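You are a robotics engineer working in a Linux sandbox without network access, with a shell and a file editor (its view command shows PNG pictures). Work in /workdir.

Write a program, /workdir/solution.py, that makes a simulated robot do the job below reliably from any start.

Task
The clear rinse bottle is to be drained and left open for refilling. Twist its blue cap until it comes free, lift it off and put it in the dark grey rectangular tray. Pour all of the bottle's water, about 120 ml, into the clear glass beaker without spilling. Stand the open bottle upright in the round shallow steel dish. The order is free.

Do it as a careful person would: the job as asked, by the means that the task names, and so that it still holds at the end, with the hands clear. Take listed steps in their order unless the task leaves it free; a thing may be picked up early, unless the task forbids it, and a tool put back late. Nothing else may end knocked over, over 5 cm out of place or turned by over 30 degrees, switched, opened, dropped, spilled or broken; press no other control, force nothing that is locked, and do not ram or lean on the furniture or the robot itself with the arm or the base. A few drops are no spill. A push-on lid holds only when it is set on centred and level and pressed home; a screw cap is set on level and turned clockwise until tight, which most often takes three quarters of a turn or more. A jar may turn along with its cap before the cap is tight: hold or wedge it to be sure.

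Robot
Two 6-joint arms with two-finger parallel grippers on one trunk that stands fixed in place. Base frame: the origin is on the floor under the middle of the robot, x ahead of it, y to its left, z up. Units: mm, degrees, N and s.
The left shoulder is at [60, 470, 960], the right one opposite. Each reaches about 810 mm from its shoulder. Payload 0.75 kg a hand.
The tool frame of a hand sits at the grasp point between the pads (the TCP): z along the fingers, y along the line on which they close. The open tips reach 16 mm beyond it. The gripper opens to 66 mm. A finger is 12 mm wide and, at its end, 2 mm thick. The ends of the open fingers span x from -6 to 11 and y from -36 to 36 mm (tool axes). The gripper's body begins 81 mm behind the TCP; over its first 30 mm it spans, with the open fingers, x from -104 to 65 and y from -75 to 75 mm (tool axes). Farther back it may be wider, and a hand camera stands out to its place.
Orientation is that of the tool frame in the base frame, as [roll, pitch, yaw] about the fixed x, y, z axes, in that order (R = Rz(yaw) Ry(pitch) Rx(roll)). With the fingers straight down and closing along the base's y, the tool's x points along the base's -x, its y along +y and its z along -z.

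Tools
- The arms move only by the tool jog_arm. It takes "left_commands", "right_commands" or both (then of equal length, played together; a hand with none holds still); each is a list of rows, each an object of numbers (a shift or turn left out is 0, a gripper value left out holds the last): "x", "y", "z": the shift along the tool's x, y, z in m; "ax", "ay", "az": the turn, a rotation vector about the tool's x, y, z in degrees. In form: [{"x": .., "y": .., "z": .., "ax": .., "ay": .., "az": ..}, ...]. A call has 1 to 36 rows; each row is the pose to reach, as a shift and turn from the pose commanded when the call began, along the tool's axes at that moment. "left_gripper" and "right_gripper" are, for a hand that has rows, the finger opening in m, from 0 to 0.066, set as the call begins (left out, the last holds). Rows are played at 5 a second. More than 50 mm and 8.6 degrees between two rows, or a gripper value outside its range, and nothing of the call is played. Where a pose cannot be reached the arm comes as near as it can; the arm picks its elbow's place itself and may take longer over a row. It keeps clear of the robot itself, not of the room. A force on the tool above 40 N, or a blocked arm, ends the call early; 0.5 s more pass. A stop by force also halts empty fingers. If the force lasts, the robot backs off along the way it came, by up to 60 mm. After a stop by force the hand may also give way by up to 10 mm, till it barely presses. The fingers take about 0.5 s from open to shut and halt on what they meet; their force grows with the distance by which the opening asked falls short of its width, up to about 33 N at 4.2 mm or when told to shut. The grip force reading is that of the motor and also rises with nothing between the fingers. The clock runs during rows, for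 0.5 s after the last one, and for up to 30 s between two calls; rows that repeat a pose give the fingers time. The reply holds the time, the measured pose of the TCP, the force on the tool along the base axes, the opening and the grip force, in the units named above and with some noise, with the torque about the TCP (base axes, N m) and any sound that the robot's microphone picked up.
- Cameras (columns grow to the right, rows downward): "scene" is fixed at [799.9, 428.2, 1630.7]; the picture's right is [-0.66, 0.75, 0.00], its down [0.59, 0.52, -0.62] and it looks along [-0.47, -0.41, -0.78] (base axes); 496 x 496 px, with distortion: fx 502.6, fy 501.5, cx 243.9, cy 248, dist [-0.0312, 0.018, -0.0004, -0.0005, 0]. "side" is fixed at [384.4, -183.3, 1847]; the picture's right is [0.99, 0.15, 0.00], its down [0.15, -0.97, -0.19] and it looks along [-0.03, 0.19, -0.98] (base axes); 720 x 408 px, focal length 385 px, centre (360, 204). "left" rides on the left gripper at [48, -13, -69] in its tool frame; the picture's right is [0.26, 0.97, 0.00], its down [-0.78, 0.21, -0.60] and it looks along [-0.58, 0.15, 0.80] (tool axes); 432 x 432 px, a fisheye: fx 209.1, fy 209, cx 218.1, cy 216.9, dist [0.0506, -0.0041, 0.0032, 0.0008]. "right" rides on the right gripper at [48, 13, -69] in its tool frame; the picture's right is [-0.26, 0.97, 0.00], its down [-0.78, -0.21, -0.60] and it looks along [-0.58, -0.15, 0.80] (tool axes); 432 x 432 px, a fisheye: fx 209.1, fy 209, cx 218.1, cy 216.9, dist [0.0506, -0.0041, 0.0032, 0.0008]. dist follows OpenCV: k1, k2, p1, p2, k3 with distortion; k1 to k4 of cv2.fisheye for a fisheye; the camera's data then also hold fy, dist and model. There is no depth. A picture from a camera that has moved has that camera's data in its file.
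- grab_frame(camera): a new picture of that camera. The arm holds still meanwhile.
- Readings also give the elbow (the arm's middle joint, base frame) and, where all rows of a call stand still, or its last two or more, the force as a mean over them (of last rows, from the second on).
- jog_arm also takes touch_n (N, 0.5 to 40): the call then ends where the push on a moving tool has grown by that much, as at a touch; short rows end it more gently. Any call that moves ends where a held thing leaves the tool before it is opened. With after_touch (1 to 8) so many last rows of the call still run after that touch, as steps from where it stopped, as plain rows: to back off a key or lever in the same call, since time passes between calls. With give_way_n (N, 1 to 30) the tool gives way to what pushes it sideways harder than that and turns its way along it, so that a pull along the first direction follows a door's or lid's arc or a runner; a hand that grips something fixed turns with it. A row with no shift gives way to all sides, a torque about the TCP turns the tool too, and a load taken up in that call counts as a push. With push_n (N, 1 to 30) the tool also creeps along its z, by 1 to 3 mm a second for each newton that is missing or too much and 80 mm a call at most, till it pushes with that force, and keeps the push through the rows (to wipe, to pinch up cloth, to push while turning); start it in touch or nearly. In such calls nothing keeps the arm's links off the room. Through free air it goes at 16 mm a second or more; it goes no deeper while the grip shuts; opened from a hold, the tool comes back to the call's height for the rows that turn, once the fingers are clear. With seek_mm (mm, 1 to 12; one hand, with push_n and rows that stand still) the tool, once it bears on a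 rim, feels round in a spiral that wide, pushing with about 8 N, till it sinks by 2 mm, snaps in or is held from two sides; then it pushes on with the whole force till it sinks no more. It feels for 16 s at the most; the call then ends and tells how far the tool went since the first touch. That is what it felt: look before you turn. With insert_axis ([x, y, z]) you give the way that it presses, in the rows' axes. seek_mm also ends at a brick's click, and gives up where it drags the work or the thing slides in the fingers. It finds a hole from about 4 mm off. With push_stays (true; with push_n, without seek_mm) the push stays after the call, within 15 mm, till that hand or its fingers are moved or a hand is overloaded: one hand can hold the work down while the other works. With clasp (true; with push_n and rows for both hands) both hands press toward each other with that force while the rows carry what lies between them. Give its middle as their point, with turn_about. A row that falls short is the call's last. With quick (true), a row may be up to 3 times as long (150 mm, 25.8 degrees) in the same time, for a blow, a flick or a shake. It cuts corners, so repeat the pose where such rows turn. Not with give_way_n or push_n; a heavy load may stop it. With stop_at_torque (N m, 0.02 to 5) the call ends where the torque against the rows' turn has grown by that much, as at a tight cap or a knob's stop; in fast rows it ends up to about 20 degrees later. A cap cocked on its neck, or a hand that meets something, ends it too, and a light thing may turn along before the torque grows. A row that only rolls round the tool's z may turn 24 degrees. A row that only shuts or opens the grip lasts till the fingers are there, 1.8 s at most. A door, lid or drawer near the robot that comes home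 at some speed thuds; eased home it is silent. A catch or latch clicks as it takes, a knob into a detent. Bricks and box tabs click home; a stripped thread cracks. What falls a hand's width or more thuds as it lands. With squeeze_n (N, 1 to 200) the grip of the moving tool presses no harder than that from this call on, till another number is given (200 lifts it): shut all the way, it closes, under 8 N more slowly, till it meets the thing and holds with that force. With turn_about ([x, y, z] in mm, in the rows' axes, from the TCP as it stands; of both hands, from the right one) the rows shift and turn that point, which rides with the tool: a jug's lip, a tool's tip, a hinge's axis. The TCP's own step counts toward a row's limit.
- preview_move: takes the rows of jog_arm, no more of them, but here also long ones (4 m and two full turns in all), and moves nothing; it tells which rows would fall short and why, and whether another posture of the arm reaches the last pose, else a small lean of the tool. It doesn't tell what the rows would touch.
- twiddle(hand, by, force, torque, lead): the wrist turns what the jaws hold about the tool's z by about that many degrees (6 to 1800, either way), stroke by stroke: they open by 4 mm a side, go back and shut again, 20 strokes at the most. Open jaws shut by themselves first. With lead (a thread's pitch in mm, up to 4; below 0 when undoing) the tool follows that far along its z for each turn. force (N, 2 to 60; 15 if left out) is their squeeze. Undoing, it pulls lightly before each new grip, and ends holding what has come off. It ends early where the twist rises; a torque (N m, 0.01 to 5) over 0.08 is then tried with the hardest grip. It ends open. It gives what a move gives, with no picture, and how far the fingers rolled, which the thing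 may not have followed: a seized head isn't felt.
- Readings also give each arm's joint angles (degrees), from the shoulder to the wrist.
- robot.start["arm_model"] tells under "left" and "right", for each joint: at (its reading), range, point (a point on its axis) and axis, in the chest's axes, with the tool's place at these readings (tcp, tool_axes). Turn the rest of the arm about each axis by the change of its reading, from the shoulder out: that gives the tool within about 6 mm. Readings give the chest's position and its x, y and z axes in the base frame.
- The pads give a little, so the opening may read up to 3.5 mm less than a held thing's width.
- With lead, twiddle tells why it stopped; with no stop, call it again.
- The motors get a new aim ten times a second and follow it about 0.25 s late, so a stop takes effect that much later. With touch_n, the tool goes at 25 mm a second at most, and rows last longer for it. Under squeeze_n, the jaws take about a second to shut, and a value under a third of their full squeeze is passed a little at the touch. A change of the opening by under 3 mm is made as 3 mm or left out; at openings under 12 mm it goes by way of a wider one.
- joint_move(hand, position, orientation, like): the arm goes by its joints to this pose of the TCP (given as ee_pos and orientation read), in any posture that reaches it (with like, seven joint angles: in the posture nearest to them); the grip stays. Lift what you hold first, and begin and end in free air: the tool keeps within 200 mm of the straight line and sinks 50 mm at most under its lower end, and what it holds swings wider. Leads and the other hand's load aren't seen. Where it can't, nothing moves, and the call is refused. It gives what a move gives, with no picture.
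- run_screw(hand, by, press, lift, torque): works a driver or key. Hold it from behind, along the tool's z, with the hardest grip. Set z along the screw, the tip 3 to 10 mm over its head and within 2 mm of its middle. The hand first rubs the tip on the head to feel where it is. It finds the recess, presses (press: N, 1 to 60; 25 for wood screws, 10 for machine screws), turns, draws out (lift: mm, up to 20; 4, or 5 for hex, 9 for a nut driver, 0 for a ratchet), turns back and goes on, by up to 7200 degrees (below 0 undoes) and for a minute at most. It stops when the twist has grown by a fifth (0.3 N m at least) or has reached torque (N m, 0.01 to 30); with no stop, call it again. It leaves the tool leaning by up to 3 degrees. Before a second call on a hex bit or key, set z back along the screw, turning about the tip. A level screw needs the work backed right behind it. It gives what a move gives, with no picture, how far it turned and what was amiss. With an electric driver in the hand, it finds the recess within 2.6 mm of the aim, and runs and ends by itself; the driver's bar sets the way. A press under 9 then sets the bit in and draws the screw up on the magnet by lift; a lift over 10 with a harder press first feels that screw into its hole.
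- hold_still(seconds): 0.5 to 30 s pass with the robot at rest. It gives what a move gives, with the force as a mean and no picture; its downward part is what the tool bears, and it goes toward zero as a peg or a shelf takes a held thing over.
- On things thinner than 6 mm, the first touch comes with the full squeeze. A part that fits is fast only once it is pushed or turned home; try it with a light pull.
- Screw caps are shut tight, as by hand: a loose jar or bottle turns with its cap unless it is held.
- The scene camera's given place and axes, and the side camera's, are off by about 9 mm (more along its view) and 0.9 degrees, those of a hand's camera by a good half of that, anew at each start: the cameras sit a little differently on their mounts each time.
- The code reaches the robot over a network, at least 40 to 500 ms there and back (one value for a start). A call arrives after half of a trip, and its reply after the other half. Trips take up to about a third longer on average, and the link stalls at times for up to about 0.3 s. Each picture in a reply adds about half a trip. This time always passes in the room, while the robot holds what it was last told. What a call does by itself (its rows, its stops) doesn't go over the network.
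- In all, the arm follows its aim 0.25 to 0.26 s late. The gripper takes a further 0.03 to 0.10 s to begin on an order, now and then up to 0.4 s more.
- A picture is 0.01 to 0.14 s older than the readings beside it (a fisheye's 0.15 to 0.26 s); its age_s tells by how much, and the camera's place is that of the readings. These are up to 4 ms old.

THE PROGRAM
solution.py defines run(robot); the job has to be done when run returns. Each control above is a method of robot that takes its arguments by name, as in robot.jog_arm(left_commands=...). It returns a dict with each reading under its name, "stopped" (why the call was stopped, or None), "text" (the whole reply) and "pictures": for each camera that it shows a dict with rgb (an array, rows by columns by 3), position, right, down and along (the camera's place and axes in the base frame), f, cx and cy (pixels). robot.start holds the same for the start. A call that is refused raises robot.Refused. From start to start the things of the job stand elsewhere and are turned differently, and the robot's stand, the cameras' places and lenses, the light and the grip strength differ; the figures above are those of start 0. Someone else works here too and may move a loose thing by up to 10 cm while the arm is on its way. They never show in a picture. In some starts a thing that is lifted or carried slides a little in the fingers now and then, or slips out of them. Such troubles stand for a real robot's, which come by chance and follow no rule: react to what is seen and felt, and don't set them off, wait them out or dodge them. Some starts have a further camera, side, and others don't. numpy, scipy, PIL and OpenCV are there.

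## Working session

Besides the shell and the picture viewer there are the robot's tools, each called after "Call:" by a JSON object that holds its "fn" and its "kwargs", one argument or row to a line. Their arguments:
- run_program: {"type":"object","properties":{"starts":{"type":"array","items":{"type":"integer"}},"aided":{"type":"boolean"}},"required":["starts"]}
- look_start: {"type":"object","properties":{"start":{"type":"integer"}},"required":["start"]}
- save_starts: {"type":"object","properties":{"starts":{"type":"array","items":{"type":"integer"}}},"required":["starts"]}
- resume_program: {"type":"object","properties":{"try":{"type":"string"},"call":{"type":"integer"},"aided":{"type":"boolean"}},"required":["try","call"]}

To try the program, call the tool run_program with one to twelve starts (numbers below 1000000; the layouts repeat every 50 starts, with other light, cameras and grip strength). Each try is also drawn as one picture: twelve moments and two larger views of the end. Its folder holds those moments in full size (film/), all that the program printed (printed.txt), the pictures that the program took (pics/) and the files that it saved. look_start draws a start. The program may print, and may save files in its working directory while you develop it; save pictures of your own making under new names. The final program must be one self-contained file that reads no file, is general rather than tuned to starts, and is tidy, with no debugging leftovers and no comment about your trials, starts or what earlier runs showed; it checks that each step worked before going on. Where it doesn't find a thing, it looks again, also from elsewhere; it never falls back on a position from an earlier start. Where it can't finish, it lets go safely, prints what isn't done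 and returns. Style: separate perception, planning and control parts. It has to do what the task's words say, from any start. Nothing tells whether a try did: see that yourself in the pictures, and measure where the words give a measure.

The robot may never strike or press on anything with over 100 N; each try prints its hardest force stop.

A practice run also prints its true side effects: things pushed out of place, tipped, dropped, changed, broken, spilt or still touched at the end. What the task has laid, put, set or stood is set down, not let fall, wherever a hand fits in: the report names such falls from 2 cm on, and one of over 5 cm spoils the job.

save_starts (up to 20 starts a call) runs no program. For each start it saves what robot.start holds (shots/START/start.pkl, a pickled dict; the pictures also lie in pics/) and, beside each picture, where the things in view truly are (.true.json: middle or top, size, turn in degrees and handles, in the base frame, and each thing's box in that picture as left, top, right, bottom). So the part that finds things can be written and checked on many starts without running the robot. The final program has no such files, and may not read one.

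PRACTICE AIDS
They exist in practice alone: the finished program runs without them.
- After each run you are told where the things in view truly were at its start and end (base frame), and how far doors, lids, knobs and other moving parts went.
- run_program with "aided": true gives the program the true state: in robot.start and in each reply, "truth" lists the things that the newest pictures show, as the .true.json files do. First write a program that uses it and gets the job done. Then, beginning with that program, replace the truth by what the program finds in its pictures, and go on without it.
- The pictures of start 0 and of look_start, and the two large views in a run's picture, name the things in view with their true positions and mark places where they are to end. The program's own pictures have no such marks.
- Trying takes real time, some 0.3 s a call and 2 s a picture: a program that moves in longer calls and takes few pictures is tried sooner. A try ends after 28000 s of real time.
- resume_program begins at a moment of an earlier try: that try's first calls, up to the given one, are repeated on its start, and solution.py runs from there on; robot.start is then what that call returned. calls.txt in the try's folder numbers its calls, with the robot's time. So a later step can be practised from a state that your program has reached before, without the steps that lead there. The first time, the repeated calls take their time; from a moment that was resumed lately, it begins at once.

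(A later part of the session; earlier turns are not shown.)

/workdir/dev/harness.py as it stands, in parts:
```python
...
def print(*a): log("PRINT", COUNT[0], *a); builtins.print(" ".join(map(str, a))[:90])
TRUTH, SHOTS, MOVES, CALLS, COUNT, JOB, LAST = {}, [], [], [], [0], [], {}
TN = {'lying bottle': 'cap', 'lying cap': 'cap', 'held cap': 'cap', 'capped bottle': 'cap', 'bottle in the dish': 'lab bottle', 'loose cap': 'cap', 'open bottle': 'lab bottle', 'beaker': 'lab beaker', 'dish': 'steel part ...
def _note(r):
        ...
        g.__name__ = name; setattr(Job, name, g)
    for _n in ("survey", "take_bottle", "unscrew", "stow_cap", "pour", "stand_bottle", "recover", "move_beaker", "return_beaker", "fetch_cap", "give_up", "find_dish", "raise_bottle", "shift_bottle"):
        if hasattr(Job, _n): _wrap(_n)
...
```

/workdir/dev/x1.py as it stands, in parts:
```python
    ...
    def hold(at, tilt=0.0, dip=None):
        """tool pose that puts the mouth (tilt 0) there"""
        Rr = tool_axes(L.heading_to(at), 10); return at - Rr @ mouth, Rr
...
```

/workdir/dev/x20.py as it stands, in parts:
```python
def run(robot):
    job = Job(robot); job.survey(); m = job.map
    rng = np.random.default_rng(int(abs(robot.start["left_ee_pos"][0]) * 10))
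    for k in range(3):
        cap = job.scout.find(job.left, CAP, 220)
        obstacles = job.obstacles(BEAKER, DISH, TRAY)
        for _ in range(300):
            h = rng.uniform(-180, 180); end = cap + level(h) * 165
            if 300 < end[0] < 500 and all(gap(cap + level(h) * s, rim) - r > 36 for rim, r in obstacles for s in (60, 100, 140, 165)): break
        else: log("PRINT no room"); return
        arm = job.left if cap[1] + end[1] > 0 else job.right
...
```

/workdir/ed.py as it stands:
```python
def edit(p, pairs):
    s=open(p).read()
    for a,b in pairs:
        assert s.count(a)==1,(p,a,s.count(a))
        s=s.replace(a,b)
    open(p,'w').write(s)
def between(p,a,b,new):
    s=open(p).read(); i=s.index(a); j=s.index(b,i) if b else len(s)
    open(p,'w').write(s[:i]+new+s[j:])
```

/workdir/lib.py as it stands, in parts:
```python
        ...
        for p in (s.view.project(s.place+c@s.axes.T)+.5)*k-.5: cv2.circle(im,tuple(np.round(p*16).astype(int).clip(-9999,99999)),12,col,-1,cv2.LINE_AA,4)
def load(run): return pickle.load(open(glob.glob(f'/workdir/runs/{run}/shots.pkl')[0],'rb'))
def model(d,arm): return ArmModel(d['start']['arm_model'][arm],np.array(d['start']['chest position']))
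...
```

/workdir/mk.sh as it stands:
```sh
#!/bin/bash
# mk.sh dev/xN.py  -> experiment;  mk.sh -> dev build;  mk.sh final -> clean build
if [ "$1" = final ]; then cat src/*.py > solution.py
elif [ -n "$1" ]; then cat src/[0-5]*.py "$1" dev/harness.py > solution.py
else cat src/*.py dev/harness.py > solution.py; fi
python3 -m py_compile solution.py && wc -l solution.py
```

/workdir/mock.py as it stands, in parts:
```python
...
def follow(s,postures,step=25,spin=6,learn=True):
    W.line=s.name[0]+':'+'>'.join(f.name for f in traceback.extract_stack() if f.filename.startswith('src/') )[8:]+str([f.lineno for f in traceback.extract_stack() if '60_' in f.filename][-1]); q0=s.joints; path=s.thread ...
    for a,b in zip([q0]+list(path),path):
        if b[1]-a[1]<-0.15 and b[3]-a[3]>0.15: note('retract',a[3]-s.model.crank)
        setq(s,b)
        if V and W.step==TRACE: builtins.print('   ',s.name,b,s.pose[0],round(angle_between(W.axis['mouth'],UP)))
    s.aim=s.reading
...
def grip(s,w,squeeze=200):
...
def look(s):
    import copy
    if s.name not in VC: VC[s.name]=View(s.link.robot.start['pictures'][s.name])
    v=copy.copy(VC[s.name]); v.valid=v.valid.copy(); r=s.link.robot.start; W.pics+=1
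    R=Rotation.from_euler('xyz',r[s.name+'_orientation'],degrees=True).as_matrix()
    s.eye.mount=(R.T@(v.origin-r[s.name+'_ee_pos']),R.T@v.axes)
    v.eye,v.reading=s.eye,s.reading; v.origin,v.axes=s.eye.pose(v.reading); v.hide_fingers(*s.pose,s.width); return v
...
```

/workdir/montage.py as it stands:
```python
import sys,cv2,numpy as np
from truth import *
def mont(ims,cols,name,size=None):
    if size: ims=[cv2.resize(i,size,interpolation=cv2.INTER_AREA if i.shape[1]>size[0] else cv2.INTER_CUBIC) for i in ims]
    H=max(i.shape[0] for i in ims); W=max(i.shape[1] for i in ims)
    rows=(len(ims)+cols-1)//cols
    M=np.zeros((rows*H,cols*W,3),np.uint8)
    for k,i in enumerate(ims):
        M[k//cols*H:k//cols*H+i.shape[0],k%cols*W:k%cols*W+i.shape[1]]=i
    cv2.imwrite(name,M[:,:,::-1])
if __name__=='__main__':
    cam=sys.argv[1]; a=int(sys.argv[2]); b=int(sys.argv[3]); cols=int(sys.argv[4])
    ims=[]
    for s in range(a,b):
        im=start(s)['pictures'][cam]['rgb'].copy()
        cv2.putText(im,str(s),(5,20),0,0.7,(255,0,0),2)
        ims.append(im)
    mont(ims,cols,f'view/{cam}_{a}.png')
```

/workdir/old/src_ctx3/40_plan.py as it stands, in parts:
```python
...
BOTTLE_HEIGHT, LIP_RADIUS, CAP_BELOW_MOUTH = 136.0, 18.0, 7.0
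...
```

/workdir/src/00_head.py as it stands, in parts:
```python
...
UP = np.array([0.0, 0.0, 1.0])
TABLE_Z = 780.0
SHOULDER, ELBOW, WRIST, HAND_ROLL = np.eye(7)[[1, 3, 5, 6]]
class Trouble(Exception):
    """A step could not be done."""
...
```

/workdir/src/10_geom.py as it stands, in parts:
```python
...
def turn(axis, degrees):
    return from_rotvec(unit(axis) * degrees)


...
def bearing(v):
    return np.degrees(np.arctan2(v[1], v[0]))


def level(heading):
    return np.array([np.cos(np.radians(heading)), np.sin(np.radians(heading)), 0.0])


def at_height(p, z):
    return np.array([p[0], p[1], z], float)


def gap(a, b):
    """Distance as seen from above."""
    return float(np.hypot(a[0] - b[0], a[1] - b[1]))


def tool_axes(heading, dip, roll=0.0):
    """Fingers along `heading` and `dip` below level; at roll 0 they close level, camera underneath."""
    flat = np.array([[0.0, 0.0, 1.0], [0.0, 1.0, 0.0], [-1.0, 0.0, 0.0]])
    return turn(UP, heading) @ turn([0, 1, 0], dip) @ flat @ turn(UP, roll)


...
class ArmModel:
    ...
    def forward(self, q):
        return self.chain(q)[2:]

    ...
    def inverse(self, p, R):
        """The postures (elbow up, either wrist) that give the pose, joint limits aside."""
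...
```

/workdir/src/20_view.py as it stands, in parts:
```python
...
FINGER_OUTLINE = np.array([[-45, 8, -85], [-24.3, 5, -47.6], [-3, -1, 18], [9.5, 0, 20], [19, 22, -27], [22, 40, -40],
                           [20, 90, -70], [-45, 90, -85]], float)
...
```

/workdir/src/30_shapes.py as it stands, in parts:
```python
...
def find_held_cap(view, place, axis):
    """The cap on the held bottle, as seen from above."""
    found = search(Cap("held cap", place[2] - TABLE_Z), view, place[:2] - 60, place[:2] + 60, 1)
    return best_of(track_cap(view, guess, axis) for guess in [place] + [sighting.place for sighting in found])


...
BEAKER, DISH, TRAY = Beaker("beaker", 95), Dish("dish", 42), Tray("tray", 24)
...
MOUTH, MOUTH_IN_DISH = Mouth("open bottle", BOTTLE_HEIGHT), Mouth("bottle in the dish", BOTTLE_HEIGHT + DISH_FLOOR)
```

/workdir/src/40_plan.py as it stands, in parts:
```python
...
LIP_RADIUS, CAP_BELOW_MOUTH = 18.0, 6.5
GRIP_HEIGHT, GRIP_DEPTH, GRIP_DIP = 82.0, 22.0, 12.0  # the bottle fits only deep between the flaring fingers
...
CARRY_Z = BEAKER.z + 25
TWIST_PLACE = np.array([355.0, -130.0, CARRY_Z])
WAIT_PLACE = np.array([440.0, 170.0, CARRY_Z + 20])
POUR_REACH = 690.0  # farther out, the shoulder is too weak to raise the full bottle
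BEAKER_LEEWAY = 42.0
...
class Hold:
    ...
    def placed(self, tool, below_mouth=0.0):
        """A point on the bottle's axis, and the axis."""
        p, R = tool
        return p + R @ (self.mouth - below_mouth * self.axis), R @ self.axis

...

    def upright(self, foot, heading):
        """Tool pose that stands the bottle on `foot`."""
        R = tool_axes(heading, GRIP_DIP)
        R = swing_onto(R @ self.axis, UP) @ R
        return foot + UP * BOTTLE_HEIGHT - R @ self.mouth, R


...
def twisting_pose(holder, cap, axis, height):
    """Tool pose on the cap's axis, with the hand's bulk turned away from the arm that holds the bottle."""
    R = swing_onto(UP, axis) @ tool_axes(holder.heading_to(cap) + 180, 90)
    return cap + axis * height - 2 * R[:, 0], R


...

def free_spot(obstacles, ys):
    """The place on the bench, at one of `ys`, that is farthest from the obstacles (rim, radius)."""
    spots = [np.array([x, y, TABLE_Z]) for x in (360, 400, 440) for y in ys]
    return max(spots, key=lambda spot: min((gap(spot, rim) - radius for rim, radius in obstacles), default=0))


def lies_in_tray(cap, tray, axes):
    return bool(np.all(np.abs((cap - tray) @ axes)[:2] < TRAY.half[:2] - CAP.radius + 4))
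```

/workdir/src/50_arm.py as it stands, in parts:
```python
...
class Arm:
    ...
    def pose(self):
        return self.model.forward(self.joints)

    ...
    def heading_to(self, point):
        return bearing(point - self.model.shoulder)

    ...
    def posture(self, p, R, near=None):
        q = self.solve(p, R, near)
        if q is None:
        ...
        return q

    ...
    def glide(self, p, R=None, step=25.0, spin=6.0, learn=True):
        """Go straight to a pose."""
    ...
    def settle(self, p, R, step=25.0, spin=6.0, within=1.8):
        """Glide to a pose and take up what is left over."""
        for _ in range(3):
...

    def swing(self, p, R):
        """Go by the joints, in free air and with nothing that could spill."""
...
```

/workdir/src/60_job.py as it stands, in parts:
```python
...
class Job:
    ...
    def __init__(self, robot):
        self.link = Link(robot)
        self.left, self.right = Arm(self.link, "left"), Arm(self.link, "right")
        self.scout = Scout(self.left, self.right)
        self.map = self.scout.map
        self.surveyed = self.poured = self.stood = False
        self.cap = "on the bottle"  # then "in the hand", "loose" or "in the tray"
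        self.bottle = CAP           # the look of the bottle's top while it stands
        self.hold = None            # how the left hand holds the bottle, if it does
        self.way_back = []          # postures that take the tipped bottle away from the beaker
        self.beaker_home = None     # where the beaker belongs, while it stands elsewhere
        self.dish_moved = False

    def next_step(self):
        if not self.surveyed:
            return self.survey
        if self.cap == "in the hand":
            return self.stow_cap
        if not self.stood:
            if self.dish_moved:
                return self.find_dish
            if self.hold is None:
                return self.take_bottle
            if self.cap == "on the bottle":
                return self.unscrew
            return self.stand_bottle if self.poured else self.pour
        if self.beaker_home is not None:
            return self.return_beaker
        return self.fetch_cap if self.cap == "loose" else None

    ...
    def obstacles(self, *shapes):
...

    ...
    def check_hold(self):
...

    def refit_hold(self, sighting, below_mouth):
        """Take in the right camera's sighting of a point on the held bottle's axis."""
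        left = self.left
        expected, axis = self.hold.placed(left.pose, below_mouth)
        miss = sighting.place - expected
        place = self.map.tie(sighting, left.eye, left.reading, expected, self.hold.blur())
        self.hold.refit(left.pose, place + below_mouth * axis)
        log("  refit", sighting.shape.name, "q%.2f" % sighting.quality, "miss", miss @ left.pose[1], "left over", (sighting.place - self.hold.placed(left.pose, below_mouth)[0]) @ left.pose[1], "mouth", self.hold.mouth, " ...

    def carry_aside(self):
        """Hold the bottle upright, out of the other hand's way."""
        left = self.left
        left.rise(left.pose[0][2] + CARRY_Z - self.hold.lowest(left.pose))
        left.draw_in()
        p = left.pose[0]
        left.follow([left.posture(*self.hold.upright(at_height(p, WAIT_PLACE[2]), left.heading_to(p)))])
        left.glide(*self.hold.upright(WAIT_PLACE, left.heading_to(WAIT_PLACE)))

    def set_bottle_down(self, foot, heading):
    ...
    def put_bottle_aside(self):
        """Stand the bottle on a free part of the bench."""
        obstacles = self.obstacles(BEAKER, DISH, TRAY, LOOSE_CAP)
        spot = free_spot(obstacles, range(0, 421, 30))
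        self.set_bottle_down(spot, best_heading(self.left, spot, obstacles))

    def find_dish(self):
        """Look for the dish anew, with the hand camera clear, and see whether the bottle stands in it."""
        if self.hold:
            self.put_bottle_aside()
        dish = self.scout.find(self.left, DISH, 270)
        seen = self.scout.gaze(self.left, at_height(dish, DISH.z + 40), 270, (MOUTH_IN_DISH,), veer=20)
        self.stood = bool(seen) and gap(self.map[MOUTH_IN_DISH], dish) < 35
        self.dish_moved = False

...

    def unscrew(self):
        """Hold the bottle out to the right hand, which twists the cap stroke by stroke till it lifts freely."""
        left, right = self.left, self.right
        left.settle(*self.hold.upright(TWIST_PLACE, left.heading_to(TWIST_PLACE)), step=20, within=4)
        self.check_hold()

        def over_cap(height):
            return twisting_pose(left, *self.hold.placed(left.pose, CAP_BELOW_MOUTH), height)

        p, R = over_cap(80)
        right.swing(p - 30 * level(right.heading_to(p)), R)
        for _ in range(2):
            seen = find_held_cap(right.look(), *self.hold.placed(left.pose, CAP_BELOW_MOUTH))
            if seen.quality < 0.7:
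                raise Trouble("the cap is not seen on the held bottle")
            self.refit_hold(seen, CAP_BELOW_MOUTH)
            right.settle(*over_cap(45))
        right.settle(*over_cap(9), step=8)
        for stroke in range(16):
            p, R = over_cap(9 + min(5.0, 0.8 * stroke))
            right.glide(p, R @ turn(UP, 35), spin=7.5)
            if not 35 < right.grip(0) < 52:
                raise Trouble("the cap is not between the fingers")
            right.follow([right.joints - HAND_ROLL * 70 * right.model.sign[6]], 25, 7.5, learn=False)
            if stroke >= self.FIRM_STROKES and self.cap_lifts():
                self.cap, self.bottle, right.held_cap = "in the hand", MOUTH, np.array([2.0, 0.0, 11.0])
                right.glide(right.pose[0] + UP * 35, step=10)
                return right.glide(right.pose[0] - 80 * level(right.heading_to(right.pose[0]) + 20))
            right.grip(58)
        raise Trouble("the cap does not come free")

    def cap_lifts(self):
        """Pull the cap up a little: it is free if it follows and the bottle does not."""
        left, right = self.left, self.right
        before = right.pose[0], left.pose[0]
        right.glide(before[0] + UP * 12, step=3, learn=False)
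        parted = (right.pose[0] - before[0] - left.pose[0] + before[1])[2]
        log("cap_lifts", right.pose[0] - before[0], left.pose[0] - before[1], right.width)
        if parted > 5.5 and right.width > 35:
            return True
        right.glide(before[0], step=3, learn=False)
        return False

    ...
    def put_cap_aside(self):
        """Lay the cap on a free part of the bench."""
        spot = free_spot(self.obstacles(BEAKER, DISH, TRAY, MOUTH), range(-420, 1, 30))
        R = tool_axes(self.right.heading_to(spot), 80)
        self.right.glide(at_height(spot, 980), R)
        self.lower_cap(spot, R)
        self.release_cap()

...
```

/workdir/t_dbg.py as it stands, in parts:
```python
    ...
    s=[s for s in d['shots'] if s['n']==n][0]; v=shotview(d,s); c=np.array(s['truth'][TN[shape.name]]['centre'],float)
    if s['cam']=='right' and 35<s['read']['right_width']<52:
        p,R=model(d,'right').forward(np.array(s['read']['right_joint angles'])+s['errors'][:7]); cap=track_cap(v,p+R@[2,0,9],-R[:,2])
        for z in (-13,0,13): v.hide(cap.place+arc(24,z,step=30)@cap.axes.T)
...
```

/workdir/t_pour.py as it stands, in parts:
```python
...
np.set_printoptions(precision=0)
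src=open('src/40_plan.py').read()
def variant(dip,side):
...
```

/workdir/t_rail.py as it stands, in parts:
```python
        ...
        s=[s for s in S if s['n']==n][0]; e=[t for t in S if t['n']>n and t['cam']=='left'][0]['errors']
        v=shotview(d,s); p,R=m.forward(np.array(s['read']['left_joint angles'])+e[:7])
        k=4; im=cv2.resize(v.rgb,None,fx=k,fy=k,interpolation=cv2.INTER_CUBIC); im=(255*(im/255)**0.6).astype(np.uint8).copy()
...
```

View /workdir/view/a.png

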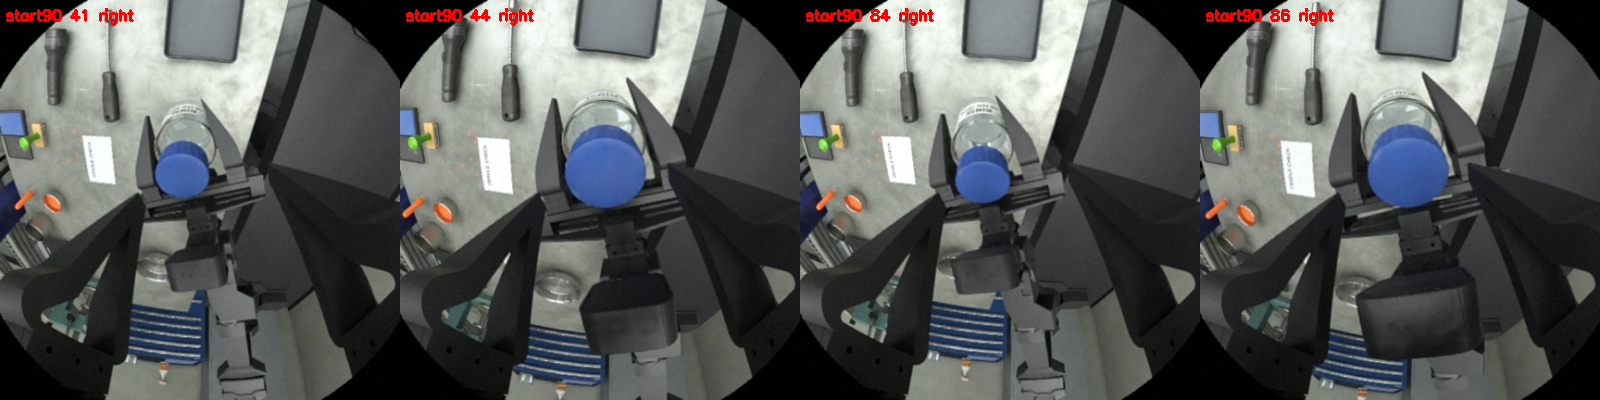

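```bash
cd /workdir && cat > t_gap.py <<'E'
from lib import *
import re
rows=[]
for f in sorted(glob.glob('runs/0[23]*_start*/shots.pkl')):
    run=f.split('/')[1]
    if run[:3] in('025','026','027','029'): continue
    d=pickle.load(open(f,'rb')); C=[c for c in d.get('calls',[]) if c['step']=='unscrew']
    if not C: continue
    ml,mr=model(d,'left'),model(d,'right')
    S=[s for s in d['shots'] if s['step']=='unscrew']; 
    if not S: continue
    er=S[min(1,len(S)-1)]['errors'][:7]; el=[s for s in d['shots'] if s['cam']=='left' and s['n']<S[0]['n']][-1]['errors'][:7]
    push=[];cl=[]
    for a,b in zip(C,C[1:]):
        if b['n']!=a['n']+1 or b['name']!='jog_arm': continue
        if a['read']['right_width']>55 and b['read']['right_width']>55 and abs(a['read']['right_joint angles'][6]-b['read']['right_joint angles'][6])>25:
            push.append(np.linalg.norm(np.subtract(a['read']['left_ee_pos'],b['read']['left_ee_pos'])))
            pl,Rl=ml.forward(np.array(b['read']['left_joint angles'])+el); pr,Rr=mr.forward(np.array(b['read']['right_joint angles'])+er)
            top=pl+Rl@[-111,0,-117]; cl.append((pr-top)@Rr[:,2]*-1+96)
    m=re.findall(r'refit capped.*mouth \[(.*)\] slid (.*)',open(f.replace('shots.pkl','log.txt')).read())
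    t=[c['truth']['lab bottle']['tilt'] for c in C if 'lab bottle' in c['truth']]
    print(run[1:],'push',np.array(push[:6]),'clear',np.round(cl[:7:3]),' '.join(m[1][0].split()) if len(m)>1 else '',m[1][1] if len(m)>1 else '','tilt',t[2],max(t),t[-1])
E
OMP_NUM_THREADS=1 python3 t_gap.py 2>&1 | sed 's/  */ /g' | cut -c1-150
```

```text
22_start11 push [0.4 0.5 0.6 0.6 0.6 0.5] clear [26. 28. 31.] tilt 0 4 3
22_start16 push [0.2 0.5 0.7 0.4 0.7 0.6] clear [28. 29. 35.] tilt 0 1 1
22_start23 push [0.6 0.6 0.7 0.6 0.7 0.5] clear [24. 26. 29.] tilt 0 2 1
22_start7 push [0.3 0.6 0.9 0.7 0.8 0.7] clear [24. 29. 31.] tilt 0 1 0
22_start8 push [0.3 1.1 1. 1.1 0.8 0.7] clear [27. 30. 34.] tilt 1 1 0
23_start12 push [0.4 0.7 0.5 0.4 0.5 0.6] clear [26. 27. 31.] -53.5 -0. -32.2 0.0 tilt 0 1 0
23_start13 push [0.3 0.5 0.6 1. 0.9 0.7] clear [25. 30. 28.] -55.2 0. -27.8 0.0 tilt 0 4 3
23_start15 push [0.3 0.2 0.2 0.5 0.2 0.1] clear [22. 24. 26.] -51.9 -0. -30. 0.0 tilt 0 1 1
23_start16 push [0.2 1. 0.6 0.6 0.6 0.7] clear [27. 29. 32.] -55.8 -0. -31.8 0.0 tilt 1 1 1
23_start17 push [0.2 0.4 0.2 0.4 0.4 0.6] clear [26. 29. 30.] -52.9 0. -33. 0.0 tilt 0 1 0
23_start8 push [1.1 0.6 0.6 0.7 0.9 2.3] clear [24. 25. 27.] -53.1 0. -36.9 3.3 tilt 3 3 3
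24_start14 push [0.3 0.9 0.9 0.7 0.5 0.8] clear [25. 26. 28.] -52.8 -0. -33.3 0.0 tilt 0 2 1
24_start18 push [0.4 1. 0.5 0.5 0.4 0.5] clear [27. 27. 32.] -56.1 0. -31.3 0.0 tilt 0 3 2
24_start19 push [0.2 0.8 0.5 0.5 0.7 0.6] clear [29. 31. 34.] -53. 0. -31. 3.7 tilt 4 4 2
24_start20 push [0.6 0.6 0.8 0.6 0.7 0.6] clear [26. 27. 28.] -53.6 -0. -29.8 0.0 tilt 0 1 1
24_start22 push [0.2 0.5 0.5 0.6 0.7 0.5] clear [27. 29. 33.] -55.7 0. -31.6 0.0 tilt 0 2 2
24_start24 push [0.2 0.5 0.5 0.5 0.4 0.5] clear [23. 29. 32.] -54.2 0. -30.2 0.0 tilt 0 2 1
24_start25 push [0.3 0.4 0.4 0.6 0.4 0.5] clear [27. 25. 31.] -55.4 -0. -30.4 0.0 tilt 0 1 0
24_start26 push [0.2 0.3 0.6 0.4 0.5 0.5] clear [27. 29. 31.] -55.2 0. -33. 0.0 tilt 0 3 2
24_start27 push [0.3 0.5 0.5 0.9 0.5 1.5] clear [21. 23. 25.] -50.6 -0. -38.3 3.3 tilt 3 3 2
24_start28 push [0.3 0.4 0.5 0.6 0.6 0.6] clear [26. 28. 29.] -53.1 -0. -31.6 0.0 tilt 0 3 2
24_start29 push [0.5 0.5 0.5 0.7 0.3 0.5] clear [22. 25. 30.] -51.7 0. -31.4 0.0 tilt 0 1 1
28_start21 push [2.7 4. 5. 3.1 4.4 3.6] clear [29. 31. 32.] -55.9 0. -32.3 0.0 tilt 0 4 4
30_start80 push [0.2 0.4 0.5 0.9 0.6 0.5] clear [26. 28. 30.] -52.8 0. -35.4 3.3 tilt 1 2 1
30_start81 push [0.6 0.3 0.5 0.4 0.2 0.4] clear [28. 26. 31.] -54.6 0. -29.8 0.0 tilt 0 3 2
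30_start82 push [0.6 0.6 0.5 0.4 0.6 0.8] clear [26. 30. 34.] -55.5 0. -32.1 0.0 tilt 0 2 2
30_start83 push [0.4 0.5 0.6 0.5 0.6 0.6] clear [26. 27. 28.] -54.3 0. -32.2 0.0 tilt 0 1 1
30_start84 push [0.3 0.9 0.7 0.6 0.5 0.6] clear [22. 27. 30.] -53.2 0. -34.7 0.0 tilt 0 1 1
30_start85 push [0.3 0.5 0.5 0.4 0.5 0.5] clear [24. 26. 31.] -54.4 0. -32.4 0.0 tilt 0 1 1
30_start86 push [0.4 0.6 0.7 0.8 0.4 0.4] clear [26. 27. 30.] -55. 0. -29.7 0.0 tilt 1 3 2
30_start87 push [0.3 0.9 0.7 0.6 0.5 0.6] clear [22. 20. 27.] -50.9 0. -32.8 0.0 tilt 0 1 1
30_start88 push [0.4 0.7 0.6 0.6 0.6 0.5] clear [25. 27. 29.] -53.8 0. -30.8 0.0 tilt 0 5 3
30_start89 push [0.3 0.9 0.8 0.7 0.7 0.5] clear [23. 25. 30.] -52. -0. -33.4 0.0 tilt 0 1 1
30_start90 push [ 4.5 4.6 8.1 7.3 8.6 13.2] clear [17. 17. 12.] -45.4 -0. -46.7 6.7 tilt 6 17 2
30_start91 push [0.2 0.7 0.4 0.5 0.3 0.5] clear [25. 28. 28.] -53.9 -0. -33.4 0.0 tilt 0 1 0
```

```bash
cd /workdir && cat > t_sag.py <<'E'
from lib import *
d=load('030_start90'); m=model(d,'left')
def post(p):
    R=tool_axes(bearing(p-m.shoulder),12); return min(m.inverse(p,R),key=lambda q:abs(q[4]))
W=np.array([454,153,997.])
for p in ([364,-149,977.],[364,-149,997.],[480,-40,997.],[520,0,997.],[330,-60,997.],[300,220,997],[480,460,997]):
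    p=np.array(p,float); a,b=post(p),post(W); P=np.array([m.forward(q)[0] for q in np.linspace(a,b,11)])
    print(p,a,P[:,2]-997, np.array([gap(x,m.shoulder) for x in P]).round())
E
OMP_NUM_THREADS=1 python3 t_sag.py; python3 - <<'E'
import pickle,glob,numpy as np
for f in sorted(glob.glob('/workdir/runs/0[23][0234]_start*/shots.pkl')):
    d=pickle.load(open(f,'rb')); w=[c['read']['right_width'] for c in d.get('calls',[]) if c['step']=='unscrew' and 20<c['read']['right_width']<52]
    if w: print(f[15:26].strip('/'),min(w),len(w),end=' | ')
E
```

```text
[ 364. -149.  977.] [ 63.9  37.6   0.   80.8  -0.  -16.4  -0. ] [-20.  -15.6 -11.7  -8.3  -5.4  -3.   -1.2   0.    0.6   0.6   0. ] [690. 674. 658. 642. 624. 606. 587. 567. 547. 527. 506.]
[ 364. -149.  997.] [ 63.9  35.8   0.   79.9  -0.  -13.7  -0. ] [0.  1.9 3.4 4.5 5.2 5.5 5.3 4.7 3.6 2.  0. ] [690. 674. 658. 642. 624. 606. 587. 568. 547. 527. 506.]
[480. -40. 997.] [ 50.5  30.8   0.   89.   -0.  -17.8  -0. ] [0.  1.4 2.5 3.3 3.7 3.9 3.8 3.3 2.6 1.4 0. ] [661. 647. 633. 619. 604. 588. 573. 556. 540. 523. 506.]
[520.   0. 997.] [ 45.6  30.3   0.   89.9  -0.  -18.2  -0. ] [0.  1.3 2.4 3.1 3.6 3.8 3.7 3.2 2.5 1.4 0. ] [658. 644. 630. 616. 602. 587. 571. 555. 539. 522. 506.]
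[330. -60. 997.] [ 63.   20.5   0.  106.8  -0.  -25.3  -0. ] [0.  0.5 0.9 1.2 1.3 1.4 1.3 1.2 0.9 0.5 0. ] [595. 586. 578. 569. 560. 551. 542. 533. 524. 515. 506.]
[300. 220. 997.] [ 46.2 -20.4   0.  158.6  -0.  -36.2  -0. ] [-0.   3.2  5.7  7.4  8.5  8.8  8.5  7.4  5.6  3.2  0. ] [346. 362. 378. 395. 411. 427. 443. 459. 475. 490. 506.]
[480. 460. 997.] [  1.4  -6.    0.  145.   -0.  -37.   -0. ] [-0.   0.7  1.2  1.6  1.8  1.9  1.8  1.6  1.2  0.7  0. ] [420. 429. 437. 446. 455. 463. 472. 480. 489. 497. 506.]
22_start11 44.5 17 | 22_start16 44.6 17 | 22_start23 44.5 17 | 22_start7/s 44.5 17 | 22_start8/s 44.4 17 | 23_start12 44.6 17 | 23_start13 44.4 17 | 23_start15 44.5 17 | 23_start16 44.3 17 | 23_start17 44.3 17 | 23_start8/s 44.4 17 | 24_start14 44.5 17 | 24_start18 44.5 17 | 24_start19 44.4 17 | 24_start20 44.6 17 | 24_start22 44.5 17 | 24_start24 44.5 17 | 24_start25 44.4 17 | 24_start26 44.4 17 | 24_start27 44.4 17 | 24_start28 44.5 17 | 24_start29 44.5 17 | 30_start80 44.4 17 | 30_start81 44.6 17 | 30_start82 44.7 17 | 30_start83 44.4 17 | 30_start84 44.5 17 | 30_start85 44.5 17 | 30_start86 44.5 17 | 30_start87 44.5 17 | 30_start88 44.5 17 | 30_start89 44.8 17 | 30_start90 31.3 12 | 30_start91 44.4 17 | 
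```

```bash
cd /workdir && python3 - <<'E'
from ed import *
edit('src/40_plan.py',[
('''TWIST_PLACE = np.array([355.0, -130.0, CARRY_Z])
WAIT_PLACE = np.array([440.0, 170.0, CARRY_Z + 20])
''','''TWIST_PLACE = np.array([364.0, -149.0, CARRY_Z])
WAIT_PLACE = np.array([457.0, 157.0, CARRY_Z + 20])
'''),
('''    def upright(self, foot, heading):
''','''    def room_round_cap(self):
        """How far the other hand's fingertips, turning round the cap, stay above the fingers that hold the bottle."""
        tip = self.mouth - (CAP_BELOW_MOUTH + 7) * self.axis + 24 * np.cross(self.axis, [0, 1, 0])
        return np.interp(tip[2], FINGER_OUTLINE[:3, 2], FINGER_OUTLINE[:3, 0]) - tip[0]

    def carried(self, arm, place):
        """Tool pose over a place, the hand in line with the arm and the bottle's foot at the place's height."""
        R = tool_axes(arm.heading_to(place), GRIP_DIP)
        return place + UP * (BOTTLE_HEIGHT - (R @ self.mouth)[2]), R

    def upright(self, foot, heading):
'''),
('''"""Tool pose on the cap's axis, with the hand's bulk turned away from the arm that holds the bottle."""''',
 '''"""Tool pose on the cap's axis, with the camera on the side away from the arm that holds the bottle."""'''),
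])
between('src/40_plan.py','def free_spot','def lies_in_tray','''def free_spot(obstacles, y):
    """A place on the bench, about at y, that is well clear of the obstacles (rim, radius)."""
    def cost(spot):
        return 0.1 * gap(spot, (400, y)) - min([gap(spot, rim) - radius for rim, radius in obstacles] + [100])

    return min((np.array([x, y + aside, TABLE_Z]) for x in (360, 400, 440) for aside in range(-150, 151, 30)), key=cost)


''')
edit('src/60_job.py',[
('''        p = left.pose[0]
        left.follow([left.posture(*self.hold.upright(at_height(p, WAIT_PLACE[2]), left.heading_to(p)))])
        left.glide(*self.hold.upright(WAIT_PLACE, left.heading_to(WAIT_PLACE)))
''','''        for place in (at_height(left.pose[0], WAIT_PLACE[2]), WAIT_PLACE):
            left.follow([left.posture(*self.hold.carried(left, place))])
'''),
('free_spot(obstacles, range(0, 421, 30))','free_spot(obstacles, 150)'),
('free_spot(self.obstacles(BEAKER, DISH, TRAY, MOUTH), range(-420, 1, 30))','free_spot(self.obstacles(BEAKER, DISH, TRAY, MOUTH), -220)'),
('''        self.dish_moved = False

    def next_step''','''        self.dish_moved = False
        self.strokes = self.regrasps = 0

    def next_step'''),
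('''            if self.cap == "on the bottle":
                return self.unscrew
''','''            if self.cap == "on the bottle":
                return self.regrasp if self.held_too_deep() else self.unscrew
'''),
('''    def find_dish(self):''','''    def held_too_deep(self):
        """Whether the bottle has slid so far that the hands would meet at the cap; each regrasp allows a little more."""
        return self.hold.room_round_cap() < -2 - 3 * self.regrasps

    def regrasp(self):
        self.put_bottle_aside()
        self.regrasps += 1

    def find_dish(self):'''),
])
between('src/60_job.py','    def unscrew(self):','    def cap_lifts','''    def unscrew(self):
        """Hold the bottle out to the right hand, which twists the cap stroke by stroke till it lifts freely."""
        left, right = self.left, self.right
        left.settle(*self.hold.carried(left, TWIST_PLACE), step=20, within=4)
        self.check_hold()

        def below_mouth():
            return CAP_BELOW_MOUTH - min(5.0, 0.8 * self.strokes)

        def over_cap(height):
            return twisting_pose(left, *self.hold.placed(left.pose, below_mouth()), height)

        p, R = over_cap(80)
        right.swing(p - 30 * level(right.heading_to(p)), R)
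        for _ in range(2):
            seen = find_held_cap(right.look(), *self.hold.placed(left.pose, below_mouth()))
            if seen.quality < 0.7:
                raise Trouble("the cap is not seen on the held bottle")
            self.refit_hold(seen, below_mouth())
            right.settle(*over_cap(45))
        if self.held_too_deep():
            raise Trouble("the bottle has slid too deep into the hand")
        right.grip(58)
        right.settle(*over_cap(9), step=8)
        for _ in range(16):
            p, R = over_cap(9)
            right.glide(p, R @ turn(UP, 35), spin=7.5)
            if not 42 < right.grip(0) < 52:
                raise Trouble("the cap is not well between the fingers")
            right.follow([right.joints - HAND_ROLL * 70 * right.model.sign[6]], 25, 7.5, learn=False)
            self.strokes += 1
            if self.strokes > self.FIRM_STROKES and self.cap_lifts():
                self.cap, self.bottle, right.held_cap = "in the hand", MOUTH, np.array([2.0, 0.0, 11.0])
                right.glide(right.pose[0] + UP * 35, step=10)
                return right.glide(right.pose[0] - 80 * level(right.heading_to(right.pose[0]) + 20))
            right.grip(58)
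        raise Trouble("the cap does not come free")

''')
edit('dev/harness.py',[('"raise_bottle", ','"regrasp", ')])
edit('src/60_job.py',[('"slid %.1f" % self.hold.slid)','"slid %.1f room %.1f" % (self.hold.slid, self.hold.room_round_cap()))')])
E
./mk.sh && OMP_NUM_THREADS=1 python3 mock.py 0 1 2 3 21 38 40 | cut -c1-200; OMP_NUM_THREADS=1 python3 mock.py -m dish 0 1 2 3 4 5 6 7 8 9 | cut -c1-240; grep -n "^3[0-9] \|^4[0-1] " runs/030_start90/calls.txt | cut -c1-80 | head -12
```

```text
1815 solution.py
0 ok 95 35 {} ['stand_bottle: the bottle is not seen standing in the dish'] 1 [396. 262. 822.]
1 ok 90 32 {} ['stand_bottle: the bottle is not seen standing in the dish'] 1 [457. 408. 822.]
2 ok 88 32 {} ['stand_bottle: the bottle is not seen standing in the dish'] 1 [397. 375. 822.]
3 ok 108 36 {} ['stand_bottle: the bottle is not seen standing in the dish'] 1 [400. 327. 822.]
4 ok 92 32 {} ['stand_bottle: the bottle is not seen standing in the dish'] 1 [543. 206. 822.]
5 ok 121 40 {} ['stand_bottle: the bottle is not seen standing in the dish'] 1 [494. 193. 822.]
6 ok 106 36 {} ['stand_bottle: the bottle is not seen standing in the dish'] 1 [310. 299. 822.]
7 ok 92 32 {} ['stand_bottle: the bottle is not seen standing in the dish'] 1 [341. 227. 822.]
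8 ok 119 40 {} ['stand_bottle: the bottle is not seen standing in the dish'] 1 [357. 280. 822.]
9 ok 92 32 {} ['stand_bottle: the bottle is not seen standing in the dish'] 1 [432. 379. 822.]
30:30 47.9 s jog_arm
31:31 48.1 s grab_frame
32:32 51.1 s jog_arm
33:33 52.7 s jog_arm
34:34 54.4 s jog_arm
35:35 54.5 s grab_frame
36:36 58.5 s jog_arm
37:37 59.9 s jog_arm
38:38 64.2 s jog_arm
39:39 69.9 s jog_arm
40:40 71.9 s joint_move
41:41 72.0 s grab_frame
```

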